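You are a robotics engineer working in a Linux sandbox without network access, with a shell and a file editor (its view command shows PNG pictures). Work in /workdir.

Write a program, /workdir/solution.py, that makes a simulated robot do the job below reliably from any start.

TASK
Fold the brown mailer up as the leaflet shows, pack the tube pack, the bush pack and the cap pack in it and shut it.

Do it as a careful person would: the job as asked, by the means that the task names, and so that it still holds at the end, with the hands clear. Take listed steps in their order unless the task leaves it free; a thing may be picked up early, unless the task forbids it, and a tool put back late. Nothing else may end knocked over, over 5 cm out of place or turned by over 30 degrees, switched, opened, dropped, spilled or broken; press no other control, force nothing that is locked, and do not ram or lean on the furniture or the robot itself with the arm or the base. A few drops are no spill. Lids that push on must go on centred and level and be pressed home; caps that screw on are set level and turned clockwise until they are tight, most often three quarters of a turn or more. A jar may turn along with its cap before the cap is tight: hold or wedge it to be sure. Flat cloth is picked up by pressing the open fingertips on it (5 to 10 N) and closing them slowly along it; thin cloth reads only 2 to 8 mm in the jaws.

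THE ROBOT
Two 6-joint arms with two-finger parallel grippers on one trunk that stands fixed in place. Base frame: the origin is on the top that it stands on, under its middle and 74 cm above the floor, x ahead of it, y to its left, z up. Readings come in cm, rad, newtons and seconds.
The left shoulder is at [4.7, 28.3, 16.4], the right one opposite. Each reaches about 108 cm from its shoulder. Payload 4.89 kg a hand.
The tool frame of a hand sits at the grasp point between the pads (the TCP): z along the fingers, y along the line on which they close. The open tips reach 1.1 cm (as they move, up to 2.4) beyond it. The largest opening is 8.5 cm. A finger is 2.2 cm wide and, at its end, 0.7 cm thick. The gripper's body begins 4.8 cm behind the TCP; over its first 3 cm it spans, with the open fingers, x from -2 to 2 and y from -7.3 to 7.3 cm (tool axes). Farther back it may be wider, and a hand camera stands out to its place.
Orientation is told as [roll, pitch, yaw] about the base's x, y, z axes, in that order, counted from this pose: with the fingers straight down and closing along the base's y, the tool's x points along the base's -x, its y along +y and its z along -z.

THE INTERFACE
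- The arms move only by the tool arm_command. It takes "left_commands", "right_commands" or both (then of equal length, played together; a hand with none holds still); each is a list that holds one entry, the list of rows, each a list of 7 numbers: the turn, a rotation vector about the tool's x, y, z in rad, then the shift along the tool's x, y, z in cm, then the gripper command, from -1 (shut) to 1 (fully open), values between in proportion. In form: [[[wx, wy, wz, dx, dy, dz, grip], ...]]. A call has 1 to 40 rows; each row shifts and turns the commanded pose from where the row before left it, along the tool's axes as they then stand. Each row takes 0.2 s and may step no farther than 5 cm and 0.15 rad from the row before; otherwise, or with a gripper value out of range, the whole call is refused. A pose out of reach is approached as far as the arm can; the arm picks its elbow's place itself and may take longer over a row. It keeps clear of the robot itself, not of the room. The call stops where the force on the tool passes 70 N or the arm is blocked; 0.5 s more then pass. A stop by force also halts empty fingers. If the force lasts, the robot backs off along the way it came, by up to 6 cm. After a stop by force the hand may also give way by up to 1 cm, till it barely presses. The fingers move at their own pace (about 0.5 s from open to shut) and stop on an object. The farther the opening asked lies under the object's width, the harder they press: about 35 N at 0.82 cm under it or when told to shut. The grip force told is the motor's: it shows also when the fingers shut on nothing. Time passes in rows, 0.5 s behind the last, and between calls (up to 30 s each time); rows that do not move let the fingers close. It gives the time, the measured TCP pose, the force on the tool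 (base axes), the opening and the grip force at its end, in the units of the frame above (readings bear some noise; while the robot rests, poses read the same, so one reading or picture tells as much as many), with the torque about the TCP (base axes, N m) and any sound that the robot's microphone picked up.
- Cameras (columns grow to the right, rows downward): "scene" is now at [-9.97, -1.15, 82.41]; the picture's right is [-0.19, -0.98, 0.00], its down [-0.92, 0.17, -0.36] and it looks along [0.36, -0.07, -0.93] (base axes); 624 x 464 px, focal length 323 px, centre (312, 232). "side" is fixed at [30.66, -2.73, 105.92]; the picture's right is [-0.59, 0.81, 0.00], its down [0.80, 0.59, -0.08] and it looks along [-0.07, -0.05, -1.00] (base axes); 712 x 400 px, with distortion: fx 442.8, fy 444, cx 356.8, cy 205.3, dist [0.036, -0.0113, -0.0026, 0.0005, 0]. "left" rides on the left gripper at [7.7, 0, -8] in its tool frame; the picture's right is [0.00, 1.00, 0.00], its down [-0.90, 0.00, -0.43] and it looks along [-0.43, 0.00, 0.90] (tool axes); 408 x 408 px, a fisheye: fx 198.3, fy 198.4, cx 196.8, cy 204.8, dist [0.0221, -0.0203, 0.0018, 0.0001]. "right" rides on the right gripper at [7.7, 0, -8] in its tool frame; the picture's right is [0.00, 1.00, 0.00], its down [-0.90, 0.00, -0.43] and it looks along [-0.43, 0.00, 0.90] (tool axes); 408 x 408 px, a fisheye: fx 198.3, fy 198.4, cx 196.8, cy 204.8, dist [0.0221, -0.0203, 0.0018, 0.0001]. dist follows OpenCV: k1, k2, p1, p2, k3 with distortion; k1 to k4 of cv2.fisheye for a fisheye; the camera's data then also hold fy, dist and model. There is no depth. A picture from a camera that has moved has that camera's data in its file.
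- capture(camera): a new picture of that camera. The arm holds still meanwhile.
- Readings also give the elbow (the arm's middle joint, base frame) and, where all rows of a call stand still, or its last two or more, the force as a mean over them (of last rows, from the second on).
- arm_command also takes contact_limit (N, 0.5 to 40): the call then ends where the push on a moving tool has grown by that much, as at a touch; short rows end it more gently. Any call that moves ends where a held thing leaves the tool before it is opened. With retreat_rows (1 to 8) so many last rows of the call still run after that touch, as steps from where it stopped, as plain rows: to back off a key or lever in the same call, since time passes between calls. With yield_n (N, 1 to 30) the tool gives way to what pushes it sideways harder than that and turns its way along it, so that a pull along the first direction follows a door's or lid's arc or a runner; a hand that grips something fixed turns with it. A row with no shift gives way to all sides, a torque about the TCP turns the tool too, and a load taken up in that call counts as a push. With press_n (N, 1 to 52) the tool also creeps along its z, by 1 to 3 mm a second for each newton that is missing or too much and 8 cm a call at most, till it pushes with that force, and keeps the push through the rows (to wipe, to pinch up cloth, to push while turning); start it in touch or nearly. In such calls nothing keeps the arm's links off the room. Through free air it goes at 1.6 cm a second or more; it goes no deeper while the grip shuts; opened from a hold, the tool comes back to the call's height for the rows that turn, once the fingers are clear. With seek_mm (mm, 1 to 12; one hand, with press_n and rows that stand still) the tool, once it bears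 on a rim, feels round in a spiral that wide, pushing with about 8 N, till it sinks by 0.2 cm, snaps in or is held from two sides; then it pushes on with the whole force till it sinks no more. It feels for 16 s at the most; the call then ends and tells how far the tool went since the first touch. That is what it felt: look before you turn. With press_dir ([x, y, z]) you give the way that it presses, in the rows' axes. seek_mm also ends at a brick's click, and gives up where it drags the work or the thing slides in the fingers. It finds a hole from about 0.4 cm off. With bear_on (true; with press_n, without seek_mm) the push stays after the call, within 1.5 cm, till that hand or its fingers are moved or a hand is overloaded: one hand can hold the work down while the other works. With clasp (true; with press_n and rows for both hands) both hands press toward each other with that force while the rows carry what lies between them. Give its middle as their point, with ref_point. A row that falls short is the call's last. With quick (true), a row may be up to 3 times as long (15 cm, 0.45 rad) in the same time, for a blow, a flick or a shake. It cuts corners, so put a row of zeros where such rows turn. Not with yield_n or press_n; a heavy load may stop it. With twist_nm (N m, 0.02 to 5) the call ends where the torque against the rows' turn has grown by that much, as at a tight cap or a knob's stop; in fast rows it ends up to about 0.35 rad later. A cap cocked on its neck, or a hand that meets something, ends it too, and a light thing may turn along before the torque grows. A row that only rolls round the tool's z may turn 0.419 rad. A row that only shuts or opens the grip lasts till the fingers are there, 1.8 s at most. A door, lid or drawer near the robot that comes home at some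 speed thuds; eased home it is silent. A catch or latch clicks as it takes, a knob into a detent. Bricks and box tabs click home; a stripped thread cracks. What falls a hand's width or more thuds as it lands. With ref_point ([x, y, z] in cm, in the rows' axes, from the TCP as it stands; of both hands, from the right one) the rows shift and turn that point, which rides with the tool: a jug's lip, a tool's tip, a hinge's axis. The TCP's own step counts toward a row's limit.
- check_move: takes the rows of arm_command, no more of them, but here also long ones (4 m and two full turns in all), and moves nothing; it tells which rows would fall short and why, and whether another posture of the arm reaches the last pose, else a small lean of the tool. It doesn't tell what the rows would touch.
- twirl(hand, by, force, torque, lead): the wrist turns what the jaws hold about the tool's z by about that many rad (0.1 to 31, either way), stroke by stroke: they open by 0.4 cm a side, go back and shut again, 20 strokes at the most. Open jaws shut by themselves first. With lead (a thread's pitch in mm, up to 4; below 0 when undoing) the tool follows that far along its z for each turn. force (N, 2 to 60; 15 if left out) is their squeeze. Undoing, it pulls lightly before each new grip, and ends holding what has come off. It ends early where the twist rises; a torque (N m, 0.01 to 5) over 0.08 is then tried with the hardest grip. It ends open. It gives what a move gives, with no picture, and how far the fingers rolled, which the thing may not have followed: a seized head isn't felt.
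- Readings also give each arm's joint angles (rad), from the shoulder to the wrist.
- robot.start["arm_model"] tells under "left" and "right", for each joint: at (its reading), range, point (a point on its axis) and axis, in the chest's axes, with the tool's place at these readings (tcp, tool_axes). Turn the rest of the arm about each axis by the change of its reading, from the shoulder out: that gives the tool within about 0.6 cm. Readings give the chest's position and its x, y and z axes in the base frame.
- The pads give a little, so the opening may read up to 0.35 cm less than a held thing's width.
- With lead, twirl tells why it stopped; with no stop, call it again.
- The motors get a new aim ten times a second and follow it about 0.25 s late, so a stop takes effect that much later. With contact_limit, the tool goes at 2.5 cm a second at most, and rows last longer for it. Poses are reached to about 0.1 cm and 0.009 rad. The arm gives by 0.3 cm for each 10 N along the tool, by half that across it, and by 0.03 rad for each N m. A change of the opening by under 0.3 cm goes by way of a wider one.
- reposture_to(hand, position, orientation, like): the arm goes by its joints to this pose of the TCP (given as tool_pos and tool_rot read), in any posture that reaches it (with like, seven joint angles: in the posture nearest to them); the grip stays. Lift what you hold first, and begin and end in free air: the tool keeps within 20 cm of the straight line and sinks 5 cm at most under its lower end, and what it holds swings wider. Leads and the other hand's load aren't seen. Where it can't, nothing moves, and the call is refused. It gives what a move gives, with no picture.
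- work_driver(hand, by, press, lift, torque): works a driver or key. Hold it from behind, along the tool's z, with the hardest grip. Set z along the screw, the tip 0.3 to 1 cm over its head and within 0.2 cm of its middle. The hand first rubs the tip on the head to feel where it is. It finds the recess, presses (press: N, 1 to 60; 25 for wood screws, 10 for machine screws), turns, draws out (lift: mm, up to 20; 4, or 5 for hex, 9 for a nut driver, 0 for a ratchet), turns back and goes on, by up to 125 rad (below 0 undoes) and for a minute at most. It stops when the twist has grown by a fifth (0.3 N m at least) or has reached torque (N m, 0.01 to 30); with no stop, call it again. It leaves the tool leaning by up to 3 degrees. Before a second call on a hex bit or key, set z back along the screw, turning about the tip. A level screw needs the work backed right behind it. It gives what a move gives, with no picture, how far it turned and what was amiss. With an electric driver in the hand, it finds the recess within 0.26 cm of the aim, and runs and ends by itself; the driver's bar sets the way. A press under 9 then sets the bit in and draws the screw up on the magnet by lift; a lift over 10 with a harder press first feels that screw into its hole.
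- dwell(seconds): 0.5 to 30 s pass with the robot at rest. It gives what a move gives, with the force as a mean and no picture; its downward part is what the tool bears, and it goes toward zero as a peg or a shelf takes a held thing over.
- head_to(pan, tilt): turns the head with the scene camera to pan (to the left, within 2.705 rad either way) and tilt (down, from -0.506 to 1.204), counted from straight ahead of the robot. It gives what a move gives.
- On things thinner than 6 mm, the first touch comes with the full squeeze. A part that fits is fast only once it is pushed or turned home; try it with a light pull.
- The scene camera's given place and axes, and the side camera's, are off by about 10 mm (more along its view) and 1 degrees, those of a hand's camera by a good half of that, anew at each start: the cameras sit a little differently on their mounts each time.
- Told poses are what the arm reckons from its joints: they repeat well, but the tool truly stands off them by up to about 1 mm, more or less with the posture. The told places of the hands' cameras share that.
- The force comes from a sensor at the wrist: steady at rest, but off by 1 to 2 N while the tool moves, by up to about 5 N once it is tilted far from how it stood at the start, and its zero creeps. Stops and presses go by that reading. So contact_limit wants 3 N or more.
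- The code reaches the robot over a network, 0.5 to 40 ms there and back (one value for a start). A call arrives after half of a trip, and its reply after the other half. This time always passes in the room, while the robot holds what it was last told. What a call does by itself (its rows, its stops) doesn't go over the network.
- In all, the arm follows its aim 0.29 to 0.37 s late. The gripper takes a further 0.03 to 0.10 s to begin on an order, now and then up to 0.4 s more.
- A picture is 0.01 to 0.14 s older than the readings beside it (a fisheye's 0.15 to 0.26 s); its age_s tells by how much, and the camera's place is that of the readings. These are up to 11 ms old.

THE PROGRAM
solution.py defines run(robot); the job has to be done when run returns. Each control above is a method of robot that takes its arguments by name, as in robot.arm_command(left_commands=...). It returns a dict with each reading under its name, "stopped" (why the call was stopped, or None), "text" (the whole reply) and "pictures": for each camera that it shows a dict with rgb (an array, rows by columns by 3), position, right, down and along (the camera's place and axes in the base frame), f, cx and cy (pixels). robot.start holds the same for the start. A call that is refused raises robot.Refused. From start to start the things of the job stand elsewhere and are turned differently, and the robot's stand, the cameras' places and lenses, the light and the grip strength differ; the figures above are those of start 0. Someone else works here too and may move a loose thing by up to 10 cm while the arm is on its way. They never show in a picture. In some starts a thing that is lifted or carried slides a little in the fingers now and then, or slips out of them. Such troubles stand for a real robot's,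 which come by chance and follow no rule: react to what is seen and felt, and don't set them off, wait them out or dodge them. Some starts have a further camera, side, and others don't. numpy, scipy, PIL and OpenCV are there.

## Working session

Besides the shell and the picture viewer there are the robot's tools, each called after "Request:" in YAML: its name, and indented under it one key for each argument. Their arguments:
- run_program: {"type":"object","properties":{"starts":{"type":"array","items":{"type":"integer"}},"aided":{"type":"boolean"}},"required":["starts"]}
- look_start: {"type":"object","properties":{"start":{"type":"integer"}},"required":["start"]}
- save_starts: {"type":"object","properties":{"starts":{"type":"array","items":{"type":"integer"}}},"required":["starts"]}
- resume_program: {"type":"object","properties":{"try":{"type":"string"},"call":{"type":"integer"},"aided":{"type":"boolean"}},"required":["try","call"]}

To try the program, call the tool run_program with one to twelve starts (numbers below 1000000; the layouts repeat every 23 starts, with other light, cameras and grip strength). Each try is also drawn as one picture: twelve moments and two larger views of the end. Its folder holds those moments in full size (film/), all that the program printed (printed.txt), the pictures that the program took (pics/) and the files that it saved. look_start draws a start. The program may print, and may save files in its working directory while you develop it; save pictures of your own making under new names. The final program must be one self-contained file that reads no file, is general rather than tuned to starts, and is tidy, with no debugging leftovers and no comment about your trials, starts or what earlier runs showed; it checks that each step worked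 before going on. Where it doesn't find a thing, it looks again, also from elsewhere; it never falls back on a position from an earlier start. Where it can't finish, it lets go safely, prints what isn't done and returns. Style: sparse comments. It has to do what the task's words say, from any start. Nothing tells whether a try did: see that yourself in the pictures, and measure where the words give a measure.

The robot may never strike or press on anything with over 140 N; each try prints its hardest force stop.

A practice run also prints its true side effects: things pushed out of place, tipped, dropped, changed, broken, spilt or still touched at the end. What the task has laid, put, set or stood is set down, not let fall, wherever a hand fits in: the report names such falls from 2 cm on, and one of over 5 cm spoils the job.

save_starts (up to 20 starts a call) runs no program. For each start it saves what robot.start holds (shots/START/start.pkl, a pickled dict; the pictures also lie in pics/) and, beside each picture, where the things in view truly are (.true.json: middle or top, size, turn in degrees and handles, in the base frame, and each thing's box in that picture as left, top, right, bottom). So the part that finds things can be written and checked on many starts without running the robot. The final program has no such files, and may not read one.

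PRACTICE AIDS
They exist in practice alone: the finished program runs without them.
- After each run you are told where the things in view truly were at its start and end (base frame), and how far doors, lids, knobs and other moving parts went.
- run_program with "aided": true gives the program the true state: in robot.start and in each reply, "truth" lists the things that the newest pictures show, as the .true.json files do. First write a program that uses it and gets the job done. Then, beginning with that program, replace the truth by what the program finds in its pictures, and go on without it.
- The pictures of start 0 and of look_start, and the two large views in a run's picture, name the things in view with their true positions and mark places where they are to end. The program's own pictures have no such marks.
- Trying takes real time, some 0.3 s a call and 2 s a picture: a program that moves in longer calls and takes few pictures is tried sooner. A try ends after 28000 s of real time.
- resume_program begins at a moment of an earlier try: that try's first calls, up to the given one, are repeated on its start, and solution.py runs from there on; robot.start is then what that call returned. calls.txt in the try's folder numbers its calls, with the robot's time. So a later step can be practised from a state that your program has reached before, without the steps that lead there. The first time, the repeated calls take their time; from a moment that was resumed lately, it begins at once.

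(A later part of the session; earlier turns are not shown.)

```bash
cd /workdir; sed -n 1,520p src/job.py
```

```text
# ---------------------------------------------------------------- the job

WORK, MIDWAY, NEAR = 29.5, 23, 17.5
PARKS = np.array([(38, 30, 30), (58, 30, 40), (50, 54, 36), (34, 78, 36), (8, 86, 36)], float)
GATES = np.array([(33, 24), (38, 38), (20, 21)], float)
SLOTS = {'tube': (0, -0.3), 'bush': (4.3, -1.1), 'cap': (4.3, -1.1)}


def hand(m):
    """Side m = 1 of the mailer belongs to the left hand, m = -1 to the right."""
    return 'left' if m > 0 else 'right'


def land(pose):
    """The last of the way down to the hard table top, slowly."""
    return [shifted(pose, d * UP) for d in (0.3, 0.22, 0.15, 0.1, 0.05, 0)]


def placed(state):
    return state['x'], state['y'], state['yaw']


Grip = namedtuple('Grip', 'cost cam tilt along width fits_box')


def grips(name):
    """Ways to hold a pack: the side that the camera is over, the wrist's tilt away from it, the place along the pack."""
    length, width, _ = PACKS[name]
    kinds = [(0, 0, width), (180, 0, width)]
    kinds += [(cam, along, width) for cam in (0, 180) for along in (-4, 4)] if length > 7.5 else [(90, 0, length), (270, 0, length)]
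    return sorted(Grip(0.01 * abs(tilt) + 0.2 * (i > 1), cam, tilt, along, held, abs(tilt) < 20 and held == width)
                  for tilt in (0, 15, -15, 30, -30, 45) for i, (cam, along, held) in enumerate(kinds))


def outline(name, pack):
    shape = box(*PACKS[name])
    return shape.place(pack, shape.rim, shape.owner)


def park_pose(h, i=0):
    return PARKS[i] * (1, SIDE[h], 1), DOWN, 1


def way_out(h, pose, around):
    """From a pose to the nearest park, straight up or else by a gate: the room left, that park and the way."""
    options, (x, y, z) = [], pose[0]
    for gate in ((x, y), *GATES * (1, np.sign(y))):
        i = int(np.linalg.norm(PARKS[:, :2] * (1, SIDE[h]) - gate, axis=1).argmin())
        way = [pose, (A(*gate, z), *pose[1:]), (A(*gate, max(z, 30)), *pose[1:]), park_pose(h, i)]
        options.append((min(path_margin(h, way, around, -3), 1.5), i, way))
        if options[-1][0] >= min(1.5, margin(h, pose, around) - 0.1):
            break
    return max(options, key=lambda o: o[0])


class Folder:
    """The folding moves. Poses are given in the mailer's frame, mirrored for m = -1."""

    def __init__(self, robot):
        self.robot, self.bot = robot, Bot(robot)
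        self.eyes = Eyes(robot, self.bot)
        self.state, self.holds, self.clicks = {}, {}, {1: 0, -1: 0}
        self.retry, self.looked, self.home = 0, None, False

    def at(self, u, v, z, cam, az=0, lean=0, pitch=0, gap=0, m=1, where=None):
        """Fingertips at a point, the hand's camera towards cam, its wrist leaning towards az and pitched to the front."""
        if m < 0:
            u, cam, az = -u, 180 - cam, 180 - az
        x, y, yaw = where or placed(self.state)
        M, (c, s) = rot(UP, yaw), cs(az)
        R = M @ rot((-s, c, 0), lean) @ rot(X, pitch) @ rot(UP, cam + 180) @ DOWN
        return by_tips(A(x, y, 0) + M @ A(u, v, z), R, gap)

    def angle(self, crease):
        return self.state.get(crease, 0)

    def swung(self, pose, v, z, angle):
        """A pose turned forward about a line along the mailer."""
        x, y, yaw = placed(self.state)
        M = rot(UP, yaw)
        pivot, Q = A(x, y, 0) + M @ A(0, v, z), rot(M @ X, angle)
        return pivot + Q @ (pose[0] - pivot), Q @ pose[1], pose[2]

    def look(self, *unsure):
        """Bring the mailer's state up to date, unless an arm hides it; gives how far it has moved."""
        if self.looked is self.bot.last and not unsure:
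            return 0
        self.views, before = self.eyes.views(), A(*placed(self.state))
        match, state = track_mailer(self.views, self.state, unsure)
        if not unsure and overlap(self.views, self.state)[1] < (400 if match < 0.7 else 150):
            return 0
        if match < 0.55:
            raise Stuck('the mailer is not seen as expected')
        self.state, self.looked = state, self.bot.last
        return np.abs(wrap(A(*placed(state)) - before) * (1, 1, 0.3)).max()

    def approach(self, plan, z):
        """Take the hands to the poses that plan() gives, again if the mailer is no longer where it was."""
        for _ in range(3):
            self.bot.move({h: self.bot.over(h, pose, z) for h, pose in plan().items()})
            moved = self.look()
            if moved < 1:
                return
            if moved > 2.5:
                break
        raise Stuck('the mailer has moved')

    def park(self, left=0, right=0):
        """Hands go from park to park in the order of the list."""
        ways = {}
        for h, i in (('left', left), ('right', right)):
            _, j, way = way_out(h, self.bot.cmd[h], keep_off(other(h), self.bot.cmd[other(h)]))
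            ways[h] = way[1:] + [park_pose(h, k) for k in range(i, j, 1 if j > i else -1)][::-1]
        self.bot.move(ways)

    def free(self, *hands):
        for h in hands:
            if h in self.holds:
                self.holds.pop(h)()

    def withdraw(self, h):
        """Open the jaws a little and draw them back, as far as the arm has room for it."""
        p, R, _ = self.bot.pose(h)
        poses = [(p - back * R[:, 2], R, jaws(self.bot.opening(h) + 2.2)) for back in (8, 6, 4, 2, 0)]
        least = min(-0.3, margin(h, poses[-1]))
        self.bot.go(h, [poses[-1]] * 2 + [next(pose for pose in poses if margin(h, pose) >= least)], step=3)

    def off_centre(self):
        x, y, yaw = placed(self.state)
        return not -1.2 < x - WORK < 2.8 or abs(y) > 2 or abs(wrap(yaw - 90)) > 7

    # ---- lifting a flat panel by its edge

    def edge(self, hinge, out, r, m=1):
        """Poses of a finger's flat side on a panel's edge, by the panel's angle and the push in cm."""
        def pose(a, push, z=0.0):
            c, s = cs(a)
            u, v = A(*hinge) + A(*cs(out)) * (r * c + 1.1 - push + 0.2 * s)
            return self.at(u, v, z + (r - 0.008 * a) * s, out, m=m)
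        return pose

    def lift(self, h, edge, stiff=True):
        bot, force = self.bot, 14 + 3 * self.retry
        bot.go(h, [edge(0, 2.2, 1)])
        bot.go(h, [edge(0, 2.2, 0.05)] * 2, step=0.3)
        z = self.ground = bot.pose(h)[0][2] - tip_len(-1) - 0.34
        push, outward = force / 30, unit(edge(0, 0)[0] - edge(0, 1)[0])
        bot.go(h, [edge(0, 2.2, 0.7), edge(0, -0.8, 0.7)])
        bot.go(h, land(edge(0, -0.8, z)) + [edge(0, push, z)] * 2, step=0.12)
        for _ in range(4 if stiff else 0):
            felt = bot.force(h) @ outward
            if felt > 0.8 * force:
                break
            push += (force - felt) / 30 if felt > 3 else 0.45
            bot.go(h, [edge(0, push, z)] * 2, step=0.12)
        bot.go(h, [edge(a, push + 0.002 * a, z) for a in (*np.arange(1.5, 16, 2), *range(18, 89, 5))])

    def raise_flat(self, choices):
        """Pin the blank with one hand and lift a panel with the other. A choice is (crease, edge, pin point, pin camera)."""
        bot, plan = self.bot, {}

        def option(w, choice, lean):
            crease, edge, point, cam = choice
            pin = lambda z: self.at(*point, z, cam, *lean)
            room = [margin(w, edge(*x), capsules(other(w), pin(0))) for x in ((0, -1), (88, 0))] + [margin(other(w), pin(0))]
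            return min(*room, 4) + 0.1 * np.minimum(room, 4).sum(), w, crease, edge, pin

        def hover():
            leans = [(0, 0)] + [(az, 12) for az in (20, 160, 90, 270)]
            _, *plan['best'] = max((option(*o) for o in product(SIDE, choices, leans)), key=lambda o: o[0])
            w, _, edge, pin = plan['best']
            return {other(w): pin(2), w: edge(0, 2.2, 2)}

        self.approach(hover, 14)
        w, crease, edge, pin = plan['best']
        bot.go(other(w), [pin(1), pin(-1), pin(-1)], step=0.3)
        self.lift(w, edge)
        bot.move({w: [edge(88, -3), edge(88, -7.5), edge(88, -7.5, 6)], other(w): [pin(-1), pin(-1), pin(12)]}, step=3)
        self.state[crease] = 42

    # ---- moving the mailer by a raised panel

    def handle(self, hinge, out, cam):
        """Poses of the jaws round an upright panel, by the distance beyond its crease and the TCP's height."""
        def pose(d=0, z=3.6, gap=0, where=None):
            return self.at(*(A(*hinge) + d * A(*cs(out))), z - tip_len(jaws(gap)), cam, gap=gap, where=where)
        return pose

    def grab(self, h, G, idle=0):
        bot = self.bot
        self.approach(lambda: {h: G(2.4, 9.5, 8.5), other(h): park_pose(other(h), idle)}, max(13, self.height() + 4))
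        bot.go(h, [G(2.4, 3.2, 8.5)], step=3)
        bot.go(h, [G(2.1, 3.2, 5.5), G(1.1, 3.3, 3), G(0, 3.5), G(0, 3.5), G()], step=0.6)
        self.check_pinch(h)

    def check_pinch(self, h):
        if self.bot.opening(h) < 0.12:
            raise Stuck('the jaws hold no card')

    def drag(self, h, G, *places):
        self.bot.go(h, [G(where=where) for where in places], step=1.5, turn=0.06)
        self.state.update(zip(('x', 'y', 'yaw'), places[-1]))
        self.check_pinch(h)

    def drop_handle(self, h, G):
        self.bot.go(h, [G(1.6, 3.4, 5.5), G(2.4, 3.2, 8.5), G(2.4, 3.2, 8.5), G(2.4, 10, 8.5)], step=2)

    def height(self):
        return MAILER.place(self.state, MAILER.rim, MAILER.owner)[:, 2].max()

    def front_handle(self, m):
        return self.handle((5 * m, -5.9), 270, 90 - 90 * m)

    def front_side(self):
        """The side whose hand takes the front wall most easily."""
        return max((1, -1), key=lambda m: margin(hand(m), self.front_handle(m)(2.4, 3.2, 8.5)))

    def square_way(self, x):
        now = placed(self.state)
        return (max(now[0], min(x, 32)), *now[1:]), (x, 0, 90)

    def centre(self):
        if not self.off_centre():
            return
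        if self.clicks[1]:
            return self.square_up(WORK)
        m = self.front_side()
        G = self.front_handle(m)
        self.free(*SIDE)
        self.grab(hand(m), G)
        self.drag(hand(m), G, *self.square_way(WORK + (1.3 if self.angle('front') < 70 else 0)))
        self.drop_handle(hand(m), G)
        self.look()

    # ---- turning a blank that lies with its lid away from the robot

    def turn_way(self, m):
        """Places of the blank while side flap m goes round by the front."""
        yaw = self.state['yaw']
        sweep = (90 - yaw) % 360 - (360 if m < 0 else 0)
        return [(17 + 8.7 * cs(a)[1], aside - 8.7 * cs(a)[0], a) for a, aside in np.linspace((yaw, 4 * m), (yaw + sweep, 0), 18)]

    def raise_handle(self):
        def reach(m):
            return max(min(margin(h, self.at(u, 0, 0, 0, m=m)) for u in (17.5, 25)) for h in SIDE)

        m = max((1, -1), key=reach)
        self.raise_flat([(('inner', m), self.edge((16.83, v), 0, 6.87, m), (m * u, v), cam)
                         for v, u, cam in product((0, -1.3, 1.3), (8, 4, 0, -4), (0, 90, 180, 270))])

    def turn_round(self):
        m = max((1, -1), key=lambda m: self.angle(('inner', m)))
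        way, options = self.turn_way(m), []
        for h, cam in product(SIDE, (90, 270)):
            G = self.handle((17.51 * m, 0), 90 - 90 * m, cam)
            poses = [G(2.4, 3.2, 8.5)] + [G(where=where) for where in way]
            options.append((path_margin(h, poses, keep_off(other(h), park_pose(other(h), 1))), h, G))
        _, h, G = max(options, key=lambda o: o[0])
        self.grab(h, G, 1)
        self.drag(h, G, *self.turn_way(m))
        self.drop_handle(h, G)
        self.look()
        press = lambda u, z: self.at(u, 0, z, 90, m=m)
        self.bot.go(h, [press(19.5, 9), press(19.5, 4), press(22, 1.5), press(22.5, 0.2), press(22.5, 0.2)], step=1)
        self.bot.wait(6)
        self.bot.go(h, [press(22.5, 10)])
        self.state['inner', m] = 10
        self.park()

    # ---- front and back walls

    def raise_front(self):
        self.raise_flat([('front', self.edge((u, -5.9), 270, 6.5), (u, v), cam)
                         for u, v, cam in product((-6, -3.5, 3.5, 6), (2, 4.3), (0, 180))])

    def raise_back(self):
        """Crease the back wall by pinning it down and swinging the base over it."""
        m = self.front_side()
        bot, w, h, G = self.bot, hand(m), hand(-m), self.front_handle(m)
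        self.grab(w, G)
        self.drag(w, G, *self.square_way(36.5))
        pin = lambda z, v=11.3: self.at(5, v, z, 90, 80, 32, m=-m)
        bot.go(h, bot.over(h, pin(1.2), 14 + self.angle('back') / 3))
        bot.go(h, [pin(-0.1)] * 2, step=0.3)

        def swing(a):
            lean, (c, s) = np.interp(a, [70, 140], [0, 30]), cs(a)
            return self.at(5, 5.9 - 11.8 * c + 1.15 * cs(lean)[1], 0.15 + 11.8 * s + 1.15 * cs(lean)[0], 0, 90, lean, m=m)

        bot.go(w, [swing(a) for a in range(0, 121, 5)])
        bot.go(h, [pin(2, 13), self.at(13, 19, 5, 90, 80, 25, m=-m), self.at(15, 19, 18, 90, m=-m),
                   self.at(26, 4, 24, 90, m=-m)], step=3)
        bot.go(w, [swing(a) for a in range(125, 141, 5)])
        bot.wait(5)
        bot.go(w, [swing(a) for a in range(140, -1, -5)])
        self.state['back'] = 66
        self.drag(w, G, (WORK + 1.3, 0, 90))
        self.drop_handle(w, G)
        self.state.update(x=WORK, front=46)

    def pin_flap(self, m):
        """Pin the flat side flap m with two fingertips; the other hand waits over the other side."""
        bot, h, pin = self.bot, hand(m), lambda z, gap=6.8: self.at(16.3, 1.3 * (m > 0), z, 270, gap=gap, m=m)
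        self.free(other(h))
        self.centre()
        if h not in self.holds:
            self.approach(lambda: {h: pin(2), other(h): self.at(17, -4, 12, 0, m=-m)}, 16)
            bot.go(h, [pin(1), pin(-0.9), pin(-0.9)], step=0.3)
            self.holds[h] = lambda: bot.go(h, [pin(0.3), pin(0.8, 7.4), pin(12, 7.4)], step=3)
            self.look()
        if bot.force(h)[2] < 20:
            bot.go(h, [shifted(bot.cmd[h], UP * (bot.force(h)[2] - 33) / 30)] * 2, step=0.3)

    def set_front(self):
        """Fold the front wall well past upright, so that it springs back to upright."""
        bot, w = self.bot, 'right'
        self.pin_flap(1)

        def push(a):
            c, s = cs(a)
            if a < 90:
                return self.at(-3, -6.6 - 6.4 * c - 0.15 * s, max(0.5, 6.5 * s - 1.8), 180)
            return self.at(-3, -6.4 - 5 * c - 0.15 * s, 0.15 + 5 * s - 0.15 * c, 180)

        bot.go(w, bot.over(w, push(15), 11))
        bot.go(w, [push(a) for a in (*range(40, 151, 10), 154, 154)])
        bot.wait(5)
        bot.go(w, [push(a) for a in (*range(144, 59, -12), 60)] + [shifted(push(60), 6 * UP), self.at(-17, -4, 12, 180)])
        self.state.update({'front': 85, ('front ear', 1): -10, ('front ear', -1): -10})

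    # ---- ears and side walls

    def back_ear(self, m):
        bot, w = self.bot, hand(m)
        self.pin_flap(-m)

        def push(a):
            (c, s), gap = cs(a), np.interp(a, [0, 90, 130], [8.5, 4.5, 2.5])
            v = 6.05 - 4.2 * s + np.interp(a, [60, 110], [0, 0.4]) - gap / 2
            return self.at(11.3 + 4.2 * c + 0.15 * s, v, np.interp(a, [30, 90], [1.4, 2.3]), 0,
                           np.interp(a, [80, 130], [0, -50]), 12, gap=gap, m=m)

        behind = lambda u, v, z: self.at(u, v - 4.25, z, 0, 0, 12, gap=8.5, m=m)
        bot.go(w, bot.over(w, behind(17.5, 7, 9), 12) + [behind(16.5, 9.3, 4), behind(15.3, 9.3, 1.5)], step=4)
        bot.go(w, [push(a) for a in (*range(0, 91, 15), 100, 115, 130, 130)], step=1.5)
        bot.wait(3)
        away = [self.at(16, v, z, 0, gap=4, m=m) for v, z in ((-0.5, 3), (-1.5, 10))]
        bot.go(w, [push(a) for a in range(115, 59, -18)] + away, step=2)
        self.state.update({'back': 61, ('back ear', m): 73})

    def front_ear(self, m):
        bot, w = self.bot, hand(m)
        self.pin_flap(-m)

        def twist(a, gap=0.5, z=2.8, dv=0):
            c, s = cs(a)
            return self.at(10 + 4.2 * c, -5.9 + 4.2 * s + dv, z, a, gap=gap, m=m)

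        first = int(max(0, self.angle(('front ear', m))))
        bot.go(w, bot.over(w, twist(first, 5, 8.5, -1), 9) + [twist(first, 5, dv=-1), twist(first, 2.5, dv=-0.5)], step=4)
        bot.go(w, [twist(first)] + [twist(a) for a in (*range(first, 150, 8), 152)])
        bot.wait(4)
        bot.go(w, [twist(a) for a in range(144, 87, -8)] + [twist(88, 2), twist(88, 2), twist(88, 2, 9),
                                                           self.at(19, -2, 12, 0, m=m)])
        self.state['front ear', m] = 86

    def steady(self, m):
        """Hold the mailer by its other side while side m is creased."""
        if m > 0:
            self.pin_flap(-1)
        else:
            self.square_up(WORK)

    def crease_inner(self, m):
        self.steady(m)
        bot, w, edge = self.bot, hand(m), self.edge((16.83, -1.5), 0, 6.87, m)
        bot.go(w, bot.over(w, edge(0, 2.2, 6), 11))
        self.lift(w, edge, self.angle(('inner', m)) < 5)

        def push(a):
            c, s = cs(a)
            return self.at(18.2 + 4.8 * c + 0.15 * s, -1.7, 0.15 + 4.8 * s - 0.15 * c, 0, m=m)

        bot.go(w, [self.at(19.5, -1.6, 6, 0, m=m)] + [push(a) for a in (*range(90, 146, 11), 150, 150)], step=2)
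        bot.go(w, [self.at(u, -1.7, z, 0, m=m) for u, z in ((16, 5), (19, 5), (23.2, 4.5))], step=2)
        self.state['inner', m] = 73

    def crease_outer(self, m):
        self.steady(m)
        bot, w, edge, z = self.bot, hand(m), self.edge((10.33, -1), 0, 7.33, m), self.ground
        push = 0.35 + 0.2 * self.retry
        bot.go(w, bot.over(w, self.at(23.2, -1, 4.5, 0, m=m), 0) + [self.at(23.2, -1, 1, 0, m=m), edge(0, -1, z + 0.5)], step=2)
        bot.go(w, land(edge(0, -0.8, z)) + [edge(0, push, z)] * 2, step=0.12)
        bot.go(w, [edge(a, push + 0.002 * a, z) for a in (*np.arange(1.5, 16, 2), *range(18, 89, 5))])
        bot.go(w, [edge(88, -2), edge(88, -7), edge(88, -7, 5)], step=3)
        self.state['outer', m] = 42

    def hold_lid(self):
        """The right hand draws the lid forward and holds it, and with it the back wall, upright."""
        def pose(v, z, gap=8.5, pitch=0):
            return self.at(-4.5, v - gap / 2, z, 180, pitch=pitch, gap=gap)

        def leave():
            way = [pose(6.2, 20.5, 0, 4), pose(8.3, 20.5, 4), pose(8.3, 20.5, 4), pose(8.3, 27, 4), self.at(-22, -1, 26, 180)]
            self.bot.go('right', way, step=3)

        self.free('right')
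        self.centre()
        self.approach(lambda: {'right': pose(21.5, 24)}, 28)
        way = [(21.5, 17.5), (17, 17.5), (13, 19.5), (6.5, 20.5), (6.5, 20.5, 6), (6.5, 20.5, 3.5), (6.5, 20.5, 1.5),
               (6.35, 20.5, 0), (6.35, 20.5, 0), (6.2, 20.25, 0, 4), (6.2, 20.25, 0, 4)]
        self.bot.go('right', [pose(*x) for x in way], step=2)
        self.check_pinch('right')
        self.state['back'] = 86
        self.look()
        return leave

    def roll(self, m):
        """Roll the inner wall over the ears, keep it loosely between the pads and seat its tabs with the palm."""
        bot, w = self.bot, hand(m)
        leave_lid = self.hold_lid() if m > 0 else self.steady(m)

        def P(u, z, lean=0, gap=0.9, finger=1, v=2.5):
            (c, s), half = cs(lean), finger * max(gap, 1) / 2
            return self.at(u - half * c, v, z + half * s + 0.9, 90, 0, lean, 33, gap, m)

        def seat(u, gap, v):
            press = lambda z: P(u, z, 0, gap, v=v)
            bot.go(w, [press(1.7)] * 2 + [press(0.3)] * 2 + [press(0)] * 2 + [press(-0.3)] * 2, step=0.2)
            depth = -0.3 - np.clip((46 - bot.force(w)[2]) / 30, 0, 1.2)
            bot.go(w, [press(depth)] * 3, step=0.1)
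            bot.go(w, [press(1.7)], step=1)

        lead = lambda *x: P(*x, finger=-1)
        bot.go(w, bot.over(w, lead(17.5, 13, 15, 7.5), 14) + [lead(17.5, 9.3, 20, 7.5)])
        bot.go(w, [lead(12.5, 9.3, 33, 7.5), lead(11.3, 8.3, 35, 7.5)] + [lead(10.5, 7.5, 35, gap) for gap in (7.5, 6.3, 5.1, 4.1)]
               + [P(12.1, 5.1, 35, 4.1), P(10.6, 5.1, 30, 4.6), P(10.55, 4.9, 15, 4.2), P(10.55, 4.5, 0, 3.7)], step=1, turn=0.1)
        bot.heard = ''
        bot.go(w, [P(10.5, z, 0, gap) for z, gap in ((3.8, 2.9), (3.3, 2.2), (2.5, 1.6), (1.7, 1.6), (1.7, 0.7))], step=0.4)
        for u, gap, v in ((10.5, 0.7, 2.5), (10.5, 0.5, 3.3), (10.65, 1.2, 1.8), (10.4, 0.7, 2.5)):
            if bot.heard.count('click') < 2:
                seat(u, gap, v)
        if 'click' in bot.heard:
            seat(10.5, 1.3, 2.5)
        bot.go(w, [P(10.5, 1.7, 0, 2.5)] * 3)
        self.clicks[m] = bot.heard.count('click')
        if not self.clicks[m]:
            self.state.update({('outer', m): 48, ('top', m): 33, ('inner', m): 75})
            raise Stuck('the tabs did not click')
        self.state.update(finished(m))
        if m > 0:
            self.hold_wall()
            leave_lid()
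        else:
            bot.go(w, [self.wall_pose(m, 3, back) for back in (0, 0, 8)], step=3)

    def wall_pose(self, m, gap, back=0):
        return self.at(10, -0.35 * back, 3 + back, 90, pitch=20, gap=gap, m=m)

    def hold_wall(self):
        self.bot.go('left', [self.wall_pose(1, gap) for gap in (3, 1.5, 0.5, 0.5)], step=2)
        self.holds['left'] = lambda: self.withdraw('left')
        if self.bot.opening('left') < 0.65:
            raise Stuck('the jaws do not hold the side wall')

    def square_up(self, x):
        """Hold the finished side wall with the left hand, with the mailer square in front of the robot."""
        if 'left' not in self.holds:
            self.park()
            self.approach(lambda: {'left': self.wall_pose(1, 4, 8)}, 16)
            self.bot.go('left', [self.wall_pose(1, 4)], step=2)
            self.hold_wall()
        now = A(*placed(self.state))
        if np.abs((now - (x, 0, 90)) * (1, 1, 0.3)).max() > 0.6:
            (p, R, grip), Q = self.bot.cmd['left'], rot(UP, 90 - now[2])
            self.bot.go('left', [(A(x, 0, 0) + Q @ (p - now * (1, 1, 0)), Q @ R, grip)], step=1, turn=0.06)
            self.state.update(x=x, y=0, yaw=90)
            self.look()

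    # ---- lid

    def fold_tuck(self):
        bot, w = self.bot, 'right'
        self.square_up(MIDWAY)

        def twist(a, gap=0.5, back=0):
            return self.swung(self.at(-3 - 0.6 * back, 7.6, 20.6 + 0.8 * back, 180, 180, 36, gap=gap), 7.6, 18, a - 6)

        if self.retry:
            self.look('tuck')
        first = int(max(0, self.angle('tuck')))
        bot.go(w, bot.over(w, twist(first + 6, 8.5, 7), 27) + [twist(first + 6, 8.5)])
        bot.go(w, [twist(first + 6, 4), twist(first, 1.5), twist(first)] + [twist(a) for a in (*range(first, 110, 8), 112)])
        bot.go(w, [twist(108, 0)] * 3)
        self.check_pinch(w)
        bot.go(w, [twist(a) for a in range(104, 63, -8)] + [twist(62, 2.5), twist(62, 2.5), twist(62, 2.5, 8),
                                                           self.at(-18, -6, 24, 180, pitch=30, gap=2.5)])
        self.state['tuck'] = 62

    def fold_wings(self):
        """Both hands turn the wings in, bring the mailer near and lower the lid till they are inside; the left holds on."""
        bot, first = self.bot, np.clip(self.angle('lid') - 5, -5, 16)

        def wing(m, a, gap=0.5, lid=first, back=0, lean=25):
            a, out = max(a, np.clip(self.angle(('wing', m)), 0, 60)), 4 + 0.5 * back
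            pose = self.at(9.2 + out * cs(a)[0], 6.45 - out * cs(a)[1], 13.25 + 0.9 * back, 180 - a, -a, lean, gap=gap, m=m)
            return self.swung(pose, 6.45, 6.65, lid)

        def both(way, **pace):
            bot.move({hand(m): [wing(m, *x) for x in way] for m in (1, -1)}, **pace)

        def leave(m):
            way = [wing(m, 92, 2.4, 46)] * 3 + [wing(m, 92, 2.4, 46, 4, 17)]
            bot.go(hand(m), way + [shifted(way[-1], A(0, 4 * m, 4)), self.at(21, -7, 20, 90, pitch=30, m=m)], step=3)

        hover = lambda: {hand(m): wing(m, 0, 6, first, 5) for m in (1, -1)}
        if min(margin(h, pose) for h, pose in hover().items()) < 2:
            self.square_up(WORK)
```

```bash
cd /workdir; sed -n 521,1000p src/job.py
```

```text
        self.free(*SIDE)
        self.approach(hover, 22)
        both([(0, gap) for gap in (6, 3, 1.5, 0.5, 0.5)] + [(a,) for a in (*range(0, 97, 8), 100)] + [(97, 0)] * 3, step=3)
        self.state.update({('wing', m): 89 for m in (1, -1)})
        for h in SIDE:
            self.check_pinch(h)
        self.state.update(x=NEAR, y=0, yaw=90)
        both([(97, 0)], step=1.5, turn=0.06)
        both([(np.interp(lid, [25, 40, 46], [97, 95, 92]), 0, lid) for lid in np.linspace(first, 46, 11)], step=3)
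        self.holds['left'] = lambda: leave(1)
        self.state['lid'] = 51
        leave(-1)

    def shut(self):
        """Two fingertips, one on the lid and one on the tuck, steer the tuck inside the front wall."""
        bot, w, h = self.bot, 'right', 'left'

        def straddle(lid, tuck=66, from_crease=4):
            way = lambda a: A(-cs(a)[1], cs(a)[0])
            pitch, (half, depth) = lid + tuck / 2 - 90, from_crease * A(*cs(tuck / 2))
            v, z = A(6.3, 6.65) + 11.47 * way(lid) - depth * way(pitch)
            return self.at(-2, v, z, 180, pitch=pitch, gap=2 * half + 0.3)

        def press(lid, gap=7.5):
            c, s = cs(lid)
            return self.at(-2, 6.3 - 7.5 * s + 0.15 * c - gap / 2, 6.8 + 7.5 * c + 0.15 * s, 180, gap=gap)

        def gently(way, limit, step=1):
            bot.go(w, way, step=step, turn=0.08, contact_limit=limit)
            if bot.last['stopped']:
                raise Stuck('the lid is jammed')

        if self.angle('lid') < 40:
            self.fold_wings()
        self.approach(lambda: {w: shifted(straddle(32), 4 * UP)}, 24)
        bot.go(w, [straddle(32)])
        bot.go(w, [straddle(a) for a in range(34, 53, 3)], step=0.25, contact_limit=6)
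        lid = min(range(32, 53), key=lambda a: np.linalg.norm(straddle(a)[0] - bot.cmd[w][0]))
        self.free(h)
        stop = lambda v, z: self.at(8, v, z, 0, 80, 24)
        bot.go(h, bot.over(h, stop(10, 6), 22) + [stop(8, 4), stop(7.3, 3)], step=4)
        way = (max(lid, 46), 72), (max(lid, 48), 90), (53, 105), (56, 110), (61, 110), (66, 108), (71, 104, 3.1), (76, 98, 2.3)
        gently([straddle(*x) for x in way] + [press(77, 4.2), press(78, 6)], 15)
        gently([press(a) for a in (80, 88, 92, 92)], 25, 0.4)
        self.state.update(lid=94, tuck=85)
        self.home = bot.force(w)[2] < 11
        bot.wait(8)
        bot.go(w, [press(a) for a in (88, 80, 60)], step=0.4)
        bot.move({w: [press(40), self.at(-20, -3, 16, 180, gap=8.5)], h: [stop(10, 14), self.at(20, -3, 16, 0, gap=8.5)]})


class Job(Folder):
    """Finds the things, moves the packs and takes the steps in their order."""

    def __init__(self, robot):
        super().__init__(robot)
        self.packs, self.tried = {}, {name: [] for name in PACKS}
        self.todo, self.seen_at = 'find the mailer', None

    def look(self, *unsure):
        """The packs in the mailer go along with it."""
        moved = super().look(*unsure)
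        now = placed(self.state)
        (x, y, yaw), self.seen_at = self.seen_at or now, now
        for pack in self.packs.values():
            if pack and pack['z']:
                dx, dy, _ = rot(UP, now[2] - yaw) @ A(pack['x'] - x, pack['y'] - y, 0)
                pack.update(x=now[0] + dx, y=now[1] + dy, yaw=pack['yaw'] + now[2] - yaw)
        return moved

    def survey(self):
        """Look at the flat blank from two sides; its outline also tells how the cameras sit."""
        bot, mounts = self.bot, self.eyes.mounts
        self.robot.head_to(pan=0, tilt=1.2)
        for _ in range(3):
            bot.move({h: bot.over(h, (A(30, 17 * m, 30), DOWN, -1), 40) for h, m in SIDE.items()})
            first = self.eyes.views()
            bot.move({h: [self.at(22, -33, 20, 0, 300, 15, m=m, where=(0, 0, 90))] for h, m in SIDE.items()})
            self.views = first + self.eyes.views()
            match, self.state = track_mailer(self.views, {}, mounts=mounts)
            shift = A(*placed(track_mailer(self.views[3:4], self.state)[1])) - placed(track_mailer(first[:1], self.state)[1])
            if match > 0.75 and np.abs(shift[:2]).max() < 0.6:
                self.packs = {name: find_pack(name, self.views) for name in PACKS}
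                return
            for mount in mounts.values():
                mount[:] = 0
        raise Stuck('the flat blank is not seen')

    def seek(self, name):
        """Look for a pack all over the table, from one place after another."""
        self.free(*SIDE)
        self.park()
        for x, y, i in ((38, 30, 0), (30, 14, 0), (42, 50, 1), (34, 78, 2)):
            self.bot.move({h: [(A(x, y * m, 34), DOWN, -1)] for h, m in SIDE.items()})
            self.packs[name] = find_pack(name, self.eyes.views())
            if self.packs[name]:
                break
        self.park()
        if not self.packs[name]:
            raise Stuck('the %s pack is not seen' % name)
        self.packs[name]['z'] = 0.3 * self.inside(name)

    # ---- packs

    def local(self, name):
        """A pack's outline in the mailer's frame."""
        P = outline(name, self.packs[name]) - (self.state['x'], self.state['y'], 0)
        return (P @ rot(UP, self.state['yaw']))[:, :2]

    def inside(self, name):
        return bool(self.clicks[-1] and self.packs[name] and (np.abs(self.local(name).mean(0)) < (9.5, 5.9)).all())

    def packed(self, name):
        return self.inside(name) and np.abs(self.local(name)[:, 0]).max() < 9.1 and self.local(name)[:, 1].min() > -5

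    def obstacles(self, name, state=None):
        P = MAILER.place(state or self.state, MAILER.fill[:, :3], MAILER.fill[:, 3].astype(int))
        found = [(p, p, 0.9) for p in P[P[:, 2] > 2]]
        for neighbour, pack in self.packs.items():
            if pack and neighbour != name and not self.inside(neighbour):
                length, width, _ = PACKS[neighbour]
                middle, half = A(pack['x'], pack['y'], -0.5), A(*cs(pack['yaw']), 0) * (length - width) / 2
                found.append((middle - half, middle + half, width / 2))
        return found

    def grasp(self, pack, grip, gap, back=0):
        z = pack['z'] + 0.35 + 1.1 * abs(cs(grip.tilt)[1])
        p, R, _ = self.at(grip.along, 0, z, grip.cam, grip.cam + 180, grip.tilt, gap=grip.width, where=placed(pack))
        return p - back * R[:, 2], R, jaws(gap)

    def plan_carry(self, name, goals):
        """The way to take a pack to one of the goals that has most room for its cost, or None."""
        pack, around, best = self.packs[name], self.obstacles(name), (-99, None)
        lid = [(p, p, 0) for p in MAILER.place(self.state, MAILER.rim, MAILER.owner) if p[2] > 12]
        tried = [way for place, way in self.tried[name] if np.hypot(place['x'] - pack['x'], place['y'] - pack['y']) < 2]
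        needed = lambda cost: max(best[0] + cost, -0.3)
        for grip, idle, h in product(grips(name), range(len(PARKS)), SIDE):
            cost = grip.cost + 0.1 * idle + tried.count((h, grip))
            if needed(cost) >= 1.5 or pack['z'] and not grip.fits_box:
                continue
            near = around + keep_off(other(h), park_pose(other(h), idle))
            hover, grasp = self.grasp(pack, grip, 8.5, 12 if pack['z'] else 8), self.grasp(pack, grip, grip.width + 2.6)
            room = min(1.5, margin(h, hover, near), 1.5 if pack['z'] else margin(h, grasp, near))
            if needed(cost) >= room:
                continue
            entry, start, way_in = way_out(h, hover, near)
            for (i, goal), turn, route in product(enumerate(goals), (0, 180, -180), range(len(GATES) + 2)):
                extra = cost + 0.02 * i + 0.7 * (goal['z'] < goals[0]['z']) + 0.1 * (route > 0) + 0.9 * (route > len(GATES))
                if needed(extra) >= min(room, entry) or goal['z'] and not grip.fits_box:
                    continue
                goal = {**goal, 'yaw': pack['yaw'] + wrap(goal['yaw'] - pack['yaw'], 180) + turn}
                end = self.grasp(goal, grip, 6)
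                end = gaps(capsules(h, end)[:8], lid).min() + 0.2 if goal['z'] else margin(h, shifted(end, 10 * UP), near)
                if end > needed(extra):
                    least = min(room, entry, end, path_margin(h, self.carry_way(pack, goal, grip, route), near, needed(extra)))
                    if least > needed(extra):
                        best = least - extra, (h, grip, goal, route, way_in[::-1], {h: start, other(h): idle})
        return best[1]

    def carry_way(self, pack, goal, grip, route):
        """Low over the table (route 0), by one of the gates, or high; it ends above the goal."""
        x, y, _ = placed(self.state)
        side, high = np.sign(pack['y'] - y), route > len(GATES)
        lift = 28 if high else 9.5 if pack['z'] else 2.6
        stops = [(*placed(pack), lift)]
        if 0 < route and not high:
            stops.append((*GATES[route - 1] * (1, side), pack['yaw'], lift))
        if not goal['z']:
            stops.append((*placed(goal), lift))
        else:
            if lift < 9:
                stops += [(x + 3, y + 23 * side, goal['yaw'], z) for z in (lift, 9.3)]
            stops += [(goal['x'] + 2, goal['y'], goal['yaw'], z) for z in (max(lift, 9.3), 9.3)]
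        places = stops[:1]
        for a, b in zip(stops, stops[1:]):
            places += list(np.linspace(a, b, int(abs(b[2] - a[2]) / 15) + 2)[1:])
        return [self.grasp(dict(zip(('x', 'y', 'yaw', 'z'), place)), grip, grip.width - 1.2) for place in places]

    def find_again(self, name, h):
        """Look at a pack from above. False if it or the mailer is no longer where it was."""
        before, moved = self.packs[name], self.look()
        pack = find_pack(name, self.own_view(h), before, 4, 4)
        if pack and np.hypot(pack['x'] - before['x'], pack['y'] - before['y']) < 2:
            pack['yaw'] = before['yaw'] + wrap(pack['yaw'] - before['yaw'], 180)
            self.packs[name] = pack
            return abs(pack['yaw'] - before['yaw']) < 20 and moved < 1
        self.packs[name] = None if before['z'] else find_pack(name, self.views, before, 13, 13)
        return False

    def checked_plan(self, name, goals):
        """Park the hands for the best plan that the robot itself finds within reach."""
        pack = self.packs[name]
        for _ in range(5):
            plan = self.plan_carry(name, goals)
            if not plan:
                break
            h, grip, goal, route, way_in, parks = plan
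            self.park(**parks)
            self.tried[name].append((dict(pack), (h, grip)))
            way = self.carry_way(pack, goal, grip, route)
            if self.bot.reaches(h, [*way_in, self.grasp(pack, grip, 7), *way[::2], self.grasp(goal, grip, 5)]):
                return plan[:-1]
        return None

    def slide(self, name):
        """Draw a pack that no grip can take away from the arm's base, with a fingertip on its top."""
        bot, pack, around, options = self.bot, self.packs[name], self.obstacles(name), []
        taken = self.taken(name, MAILER.place(self.state, MAILER.rim, MAILER.owner))

        def place(az, d):
            return {**pack, 'x': pack['x'] + d * cs(az)[0], 'y': pack['y'] + d * cs(az)[1]}

        def tip(az, d, z, gap=0):
            return self.at(0, 0, PACKS[name][2] + z, az + 180, az, 40, gap=gap, where=(*placed(place(az, d))[:2], 0))

        for az, h, idle in product(range(0, 360, 20), SIDE, (0, 1, 3)):
            x, y, _ = placed(place(az, 8))
            if not pack['z'] and -3 < x < 32 and 14 < abs(y) < 60 and all(taken(place(az, d)) > 0.7 for d in (2, 5, 8)):
                near = around + keep_off(other(h), park_pose(other(h), idle))
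                entry, start, way_in = way_out(h, tip(az, 4, 7, 8.5), near)
                if min(entry, path_margin(h, [way_in[0], tip(az, 0, 0), tip(az, 8, 0), tip(az, 8, 7)], near)) > -0.3:
                    options.append((np.hypot(x - 6, abs(y) - 42) - idle, az, h, way_in[::-1], {h: start, other(h): idle}))
        if not options:
            raise Stuck('the %s pack is out of reach' % name)
        _, az, h, way_in, parks = max(options, key=lambda o: o[0])
        self.park(**parks)
        bot.go(h, way_in)
        if not self.find_again(name, h):
            raise Stuck('the %s pack is not seen where it was' % name)
        pack = self.packs[name]
        bot.go(h, [tip(az, 2, 4), tip(az, 0, 1.2), tip(az, 0, 1.2)], step=2)
        bot.go(h, [tip(az, 0, -0.2)], step=0.3, contact_limit=5)
        start = shifted(bot.cmd[h], -0.25 * UP)
        bot.go(h, [start, start, shifted(start, 8 * A(*cs(az), 0))], step=0.5)
        bot.go(h, [tip(az, 8, 2), tip(az, 8, 7, 8.5)], step=2)
        self.packs[name] = place(az, 8)
        self.find_again(name, h)
        self.park()

    def carry(self, name, goals):
        bot = self.bot
        self.free(*SIDE)
        plan = self.checked_plan(name, goals)
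        if not plan:
            return self.slide(name)
        h, grip, goal, route, way_in = plan
        bot.go(h, way_in)
        if not self.find_again(name, h):
            raise Stuck('the %s pack is not seen where it was' % name)
        pack, width = self.packs[name], grip.width
        gap = width + (1.2 if pack['z'] else 2.6)
        way = self.carry_way(pack, goal, grip, route)

        def put_back():
            i = min(range(len(way)), key=lambda i: np.linalg.norm(way[i][0] - bot.cmd[h][0]))
            bot.go(h, way[i::-1], step=2.5, turn=0.1)
            self.lower(h, self.grasp(pack, grip, width - 1.2))
            self.release(h, width)

        bot.go(h, [self.grasp(pack, grip, gap, back) for back in (8, 8, 2.5)], step=3)
        bot.go(h, [self.grasp(pack, grip, gap)], step=0.5, contact_limit=10)
        self.packs[name] = None
        if bot.cmd[h][0][2] > self.grasp(pack, grip, gap)[0][2] + 0.7:
            raise Stuck('a finger has landed on the %s pack' % name)
        bot.go(h, [(*bot.cmd[h][:2], jaws(width + more)) for more in (0.5, -0.3, -1.2, -1.2, -1.2)])
        self.holds[h] = put_back
        for part in filter(None, (way[:1], way[1:-3], way[-3:])):
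            bot.go(h, part, step=2.5, turn=0.1)
            if bot.opening(h) < width - 0.8:
                del self.holds[h]
                raise Stuck('the %s pack is not in the jaws' % name)
        if self.lower(h, self.grasp(goal, grip, width - 1.2)) > 1.9:
            raise Stuck('something is in the way of the %s pack' % name)
        del self.holds[h]
        self.release(h, width)
        self.packs[name] = goal
        if goal['z']:
            self.inspect(h)
        else:
            self.find_again(name, h)
            self.park()

    def lower(self, h, pose):
        """Down to a pose or to the first touch; gives the height that is left."""
        bot = self.bot
        bot.go(h, [shifted(pose, UP * min(7, bot.cmd[h][0][2] - pose[0][2]))], step=1.5)
        bot.go(h, [shifted(pose, -0.25 * UP)], step=0.5, contact_limit=7)
        return bot.cmd[h][0][2] - pose[0][2]

    def release(self, h, width):
        p, R, _ = self.bot.cmd[h]
        self.bot.go(h, [(p + z * UP, R, jaws(width + 0.6)) for z in (0.1, 0.1, 0.1, 3)], step=1)
        self.bot.go(h, [shifted(self.bot.cmd[h], 7 * UP)], step=2.5)

    def own_view(self, h):
        return [v for v in self.views if v.name == h]

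    def swept(self):
        """Points of the table over which the blank and the hands are still to pass."""
        if self.clicks[-1]:
            return grid(WORK, 0, 12, 17, 1)
        places = [placed(self.state)]
        if abs(wrap(places[0][2] - 90)) > 60:
            places += self.turn_way(1) + self.turn_way(-1)[::-1] + [(25.7, 0, 90)]
        places += [(max(places[-1][0], 32), *places[-1][1:]), (36.5, 0, 90), (WORK - 4, 0, 90)]
        points = [grid(WORK + 1, 0, 5, 27.5, 1)]
        for a, b in zip(np.array(places), np.array(places[1:])):
            for f in np.linspace(0, 1, 7):
                where = a + f * A(*(b - a)[:2], wrap(b[2] - a[2]))
                points.append(MAILER.place(dict(zip(('x', 'y', 'yaw'), where)), MAILER.rim[::2], MAILER.owner[::2]))
        return np.vstack(points)

    def taken(self, name, points):
        """Gives the distance of a pack at any place from these points and from the other packs."""
        others = [outline(n, p) for n, p in self.packs.items() if n != name and p]
        tree = cKDTree(np.vstack([points] + others)[:, :2])
        return lambda place: tree.query(outline(name, place)[:, :2])[0].min()

    def spots(self, name):
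        """Free places beside the work at which a hand reaches a pack easily."""
        taken, side = self.taken(name, self.swept()), np.sign(self.packs[name]['y'])
        rows = (31.8, 25) if self.clicks[-1] else (31.8, 25, 18, 12)
        spots = [dict(x=x, y=y * m, z=0, yaw=90) for x, m in product(rows, (side, -side))
                 for y in np.arange(24, min(52 - PACKS[name][0] / 2, x + 22), 1.5)]
        return [s for s in spots if taken(s) > 2.8][::2]

    def clear_away(self, name):
        if not self.packs[name]:
            self.seek(name)
        if not self.out_of_way(name):
            self.carry(name, self.spots(name))

    def out_of_way(self, name):
        if not self.packs[name]:
            return False
        now, least = (cKDTree(P[:, :2]).query(outline(name, self.packs[name])[:, :2])[0].min()
                      for P in (MAILER.place(self.state, MAILER.rim, MAILER.owner), self.swept()))
        return least > np.clip(now - 0.2, 0.6, 1.2)

    def slots(self, name):
        """The places on the mailer's floor that are farthest from the packs in it."""
        u, v = SLOTS[name]
        places = [self.at(m * u, v, 0, 0)[0] for m in (1, -1)]
        places = [dict(x=x, y=y, z=0.3, yaw=self.state['yaw']) for x, y, _ in places]
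        others = [A(*placed(self.packs[n])[:2]) for n in ('bush', 'cap') if n != name and self.inside(n)]
        return [max(places, key=lambda p: np.linalg.norm(placed(p)[:2] - others[0]))] if others else places[:1 + (u > 0)]

    def inspect(self, h):
        """Look into the mailer from above for the packs that are not known to lie outside."""
        names = [name for name in PACKS if self.inside(name) or not self.packs[name]]
        self.bot.go(h, self.bot.over(h, self.at(-4, -3, 13, 0, gap=8.5, m=SIDE[h]), 14))
        self.look()
        for name in names:
            self.packs[name] = find_pack(name, self.own_view(h), {**self.state, 'z': 0.3}, 4.9, 7.7)

    def pack(self, name):
        self.centre()
        if not self.packs[name]:
            self.free(*SIDE)
            self.park()
            self.inspect('left')
        if not self.packs[name]:
            self.seek(name)
        if not self.packed(name):
            self.carry(name, self.slots(name) + ([] if self.inside(name) else self.spots(name)))

    def leaves_room(self, name):
        return self.inside('bush') or not self.inside(name) or self.local(name)[:, 1].mean() > 3

    def push_back(self, name):
        """Slide a pack along the floor to the back wall."""
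        bot = self.bot
        h = min(SIDE, key=lambda h: abs(bot.cmd[h][0][1]))
        edge = self.local(name)
        tips = lambda v, z, pitch=0: self.at(edge[:, 0].mean(), v, z, 270, pitch=pitch, gap=4)
        first = max(edge[:, 1].min() - 1.7, -4.4)
        bot.go(h, bot.over(h, tips(first, 9), 14) + [tips(first, 4)], step=3)
        bot.go(h, [tips(first, 0.8)], step=0.5, contact_limit=7)
        last = 4.75 - PACKS[name][1]
        bot.go(h, [tips(last, 0.9, 16), tips(last - 1, 0.9, 14)], step=0.5)
        bot.go(h, [tips(-2, 11, 8)], step=3)
        self.inspect(h)

    # ---- the sequence

    def back_off(self):
        """Let go of everything and take the hands clear."""
        bot = self.bot
        for h in sorted(SIDE, key=lambda h: (h in self.holds, -bot.cmd[h][0][2])):
            if h in self.holds:
                self.free(h)
            elif bot.cmd[h][0][2] < 28:
                self.withdraw(h)
        self.park()

    def step(self, words, action, done, *unsure):
        """Do something until a look shows that it is done."""
        self.todo, why = words, None
        for self.retry in range(6):
            try:
                if why:
                    self.back_off()
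                    self.look(*unsure)
                why = None
                if not done():
                    action()
                    self.look(*unsure)
                if done():
                    return
            except Stuck as trouble:
                why = trouble
        raise Stuck(why or 'it did not hold')

    def fold(self, words, action, crease, least, most, *args):
        self.step(words, lambda: action(*args), lambda: least < self.angle(crease) < most, crease)

    def run(self):
        self.survey()
        for name in PACKS:
            self.step('move the %s pack aside' % name, lambda: self.clear_away(name), lambda: self.out_of_way(name))
        faces_away = lambda: abs(wrap(self.state['yaw'] - 90)) < 60
        flaps = ('inner', 1), ('inner', -1)
        self.step('lift a flap', self.raise_handle, lambda: faces_away() or max(map(self.angle, flaps)) > 20, *flaps)
        self.step('turn the blank round', self.turn_round, faces_away)
        self.fold('raise the front wall', self.raise_front, 'front', 20, 110)
        self.fold('raise the back wall', self.raise_back, 'back', 45, 110)
        self.fold('set the front wall upright', self.set_front, 'front', 70, 102)
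        for m in (-1, 1):
            self.fold('turn in a back ear', self.back_ear, ('back ear', m), 55, 130, m)
            self.fold('turn in a front ear', self.front_ear, ('front ear', m), 60, 130, m)
        for m in (1, -1):
            self.fold('crease an inner wall', self.crease_inner, ('inner', m), 55, 130, m)
            self.fold('raise a side wall', self.crease_outer, ('outer', m), 30, 130, m)
            self.step('roll a side wall over the ears', lambda: self.roll(m), lambda: self.clicks[m])
        for name in (*PACKS, *PACKS):
            self.step('pack the %s pack' % name, lambda: self.pack(name), lambda: self.packed(name))
            self.step('push the tube pack to the back', lambda: self.push_back('tube'), lambda: self.leaves_room('tube'))
        wings = ('wing', 1), ('wing', -1)
        self.step('fold the tuck flap', self.fold_tuck, lambda: self.angle('tuck') > 30)
        self.step('fold the wings in and shut the lid', self.shut, lambda: self.home and self.angle('lid') > 80, 'lid', *wings)
        self.park()


def run(robot):
    job = Job(robot)
    try:
        job.run()
    except (Stuck, robot.Refused) as trouble:
        print('Not done: %s (%s), nor the steps after it.' % (job.todo, trouble))
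        try:
            job.back_off()
        except (Stuck, robot.Refused):
            print('The hands could not be taken fully clear.')
```

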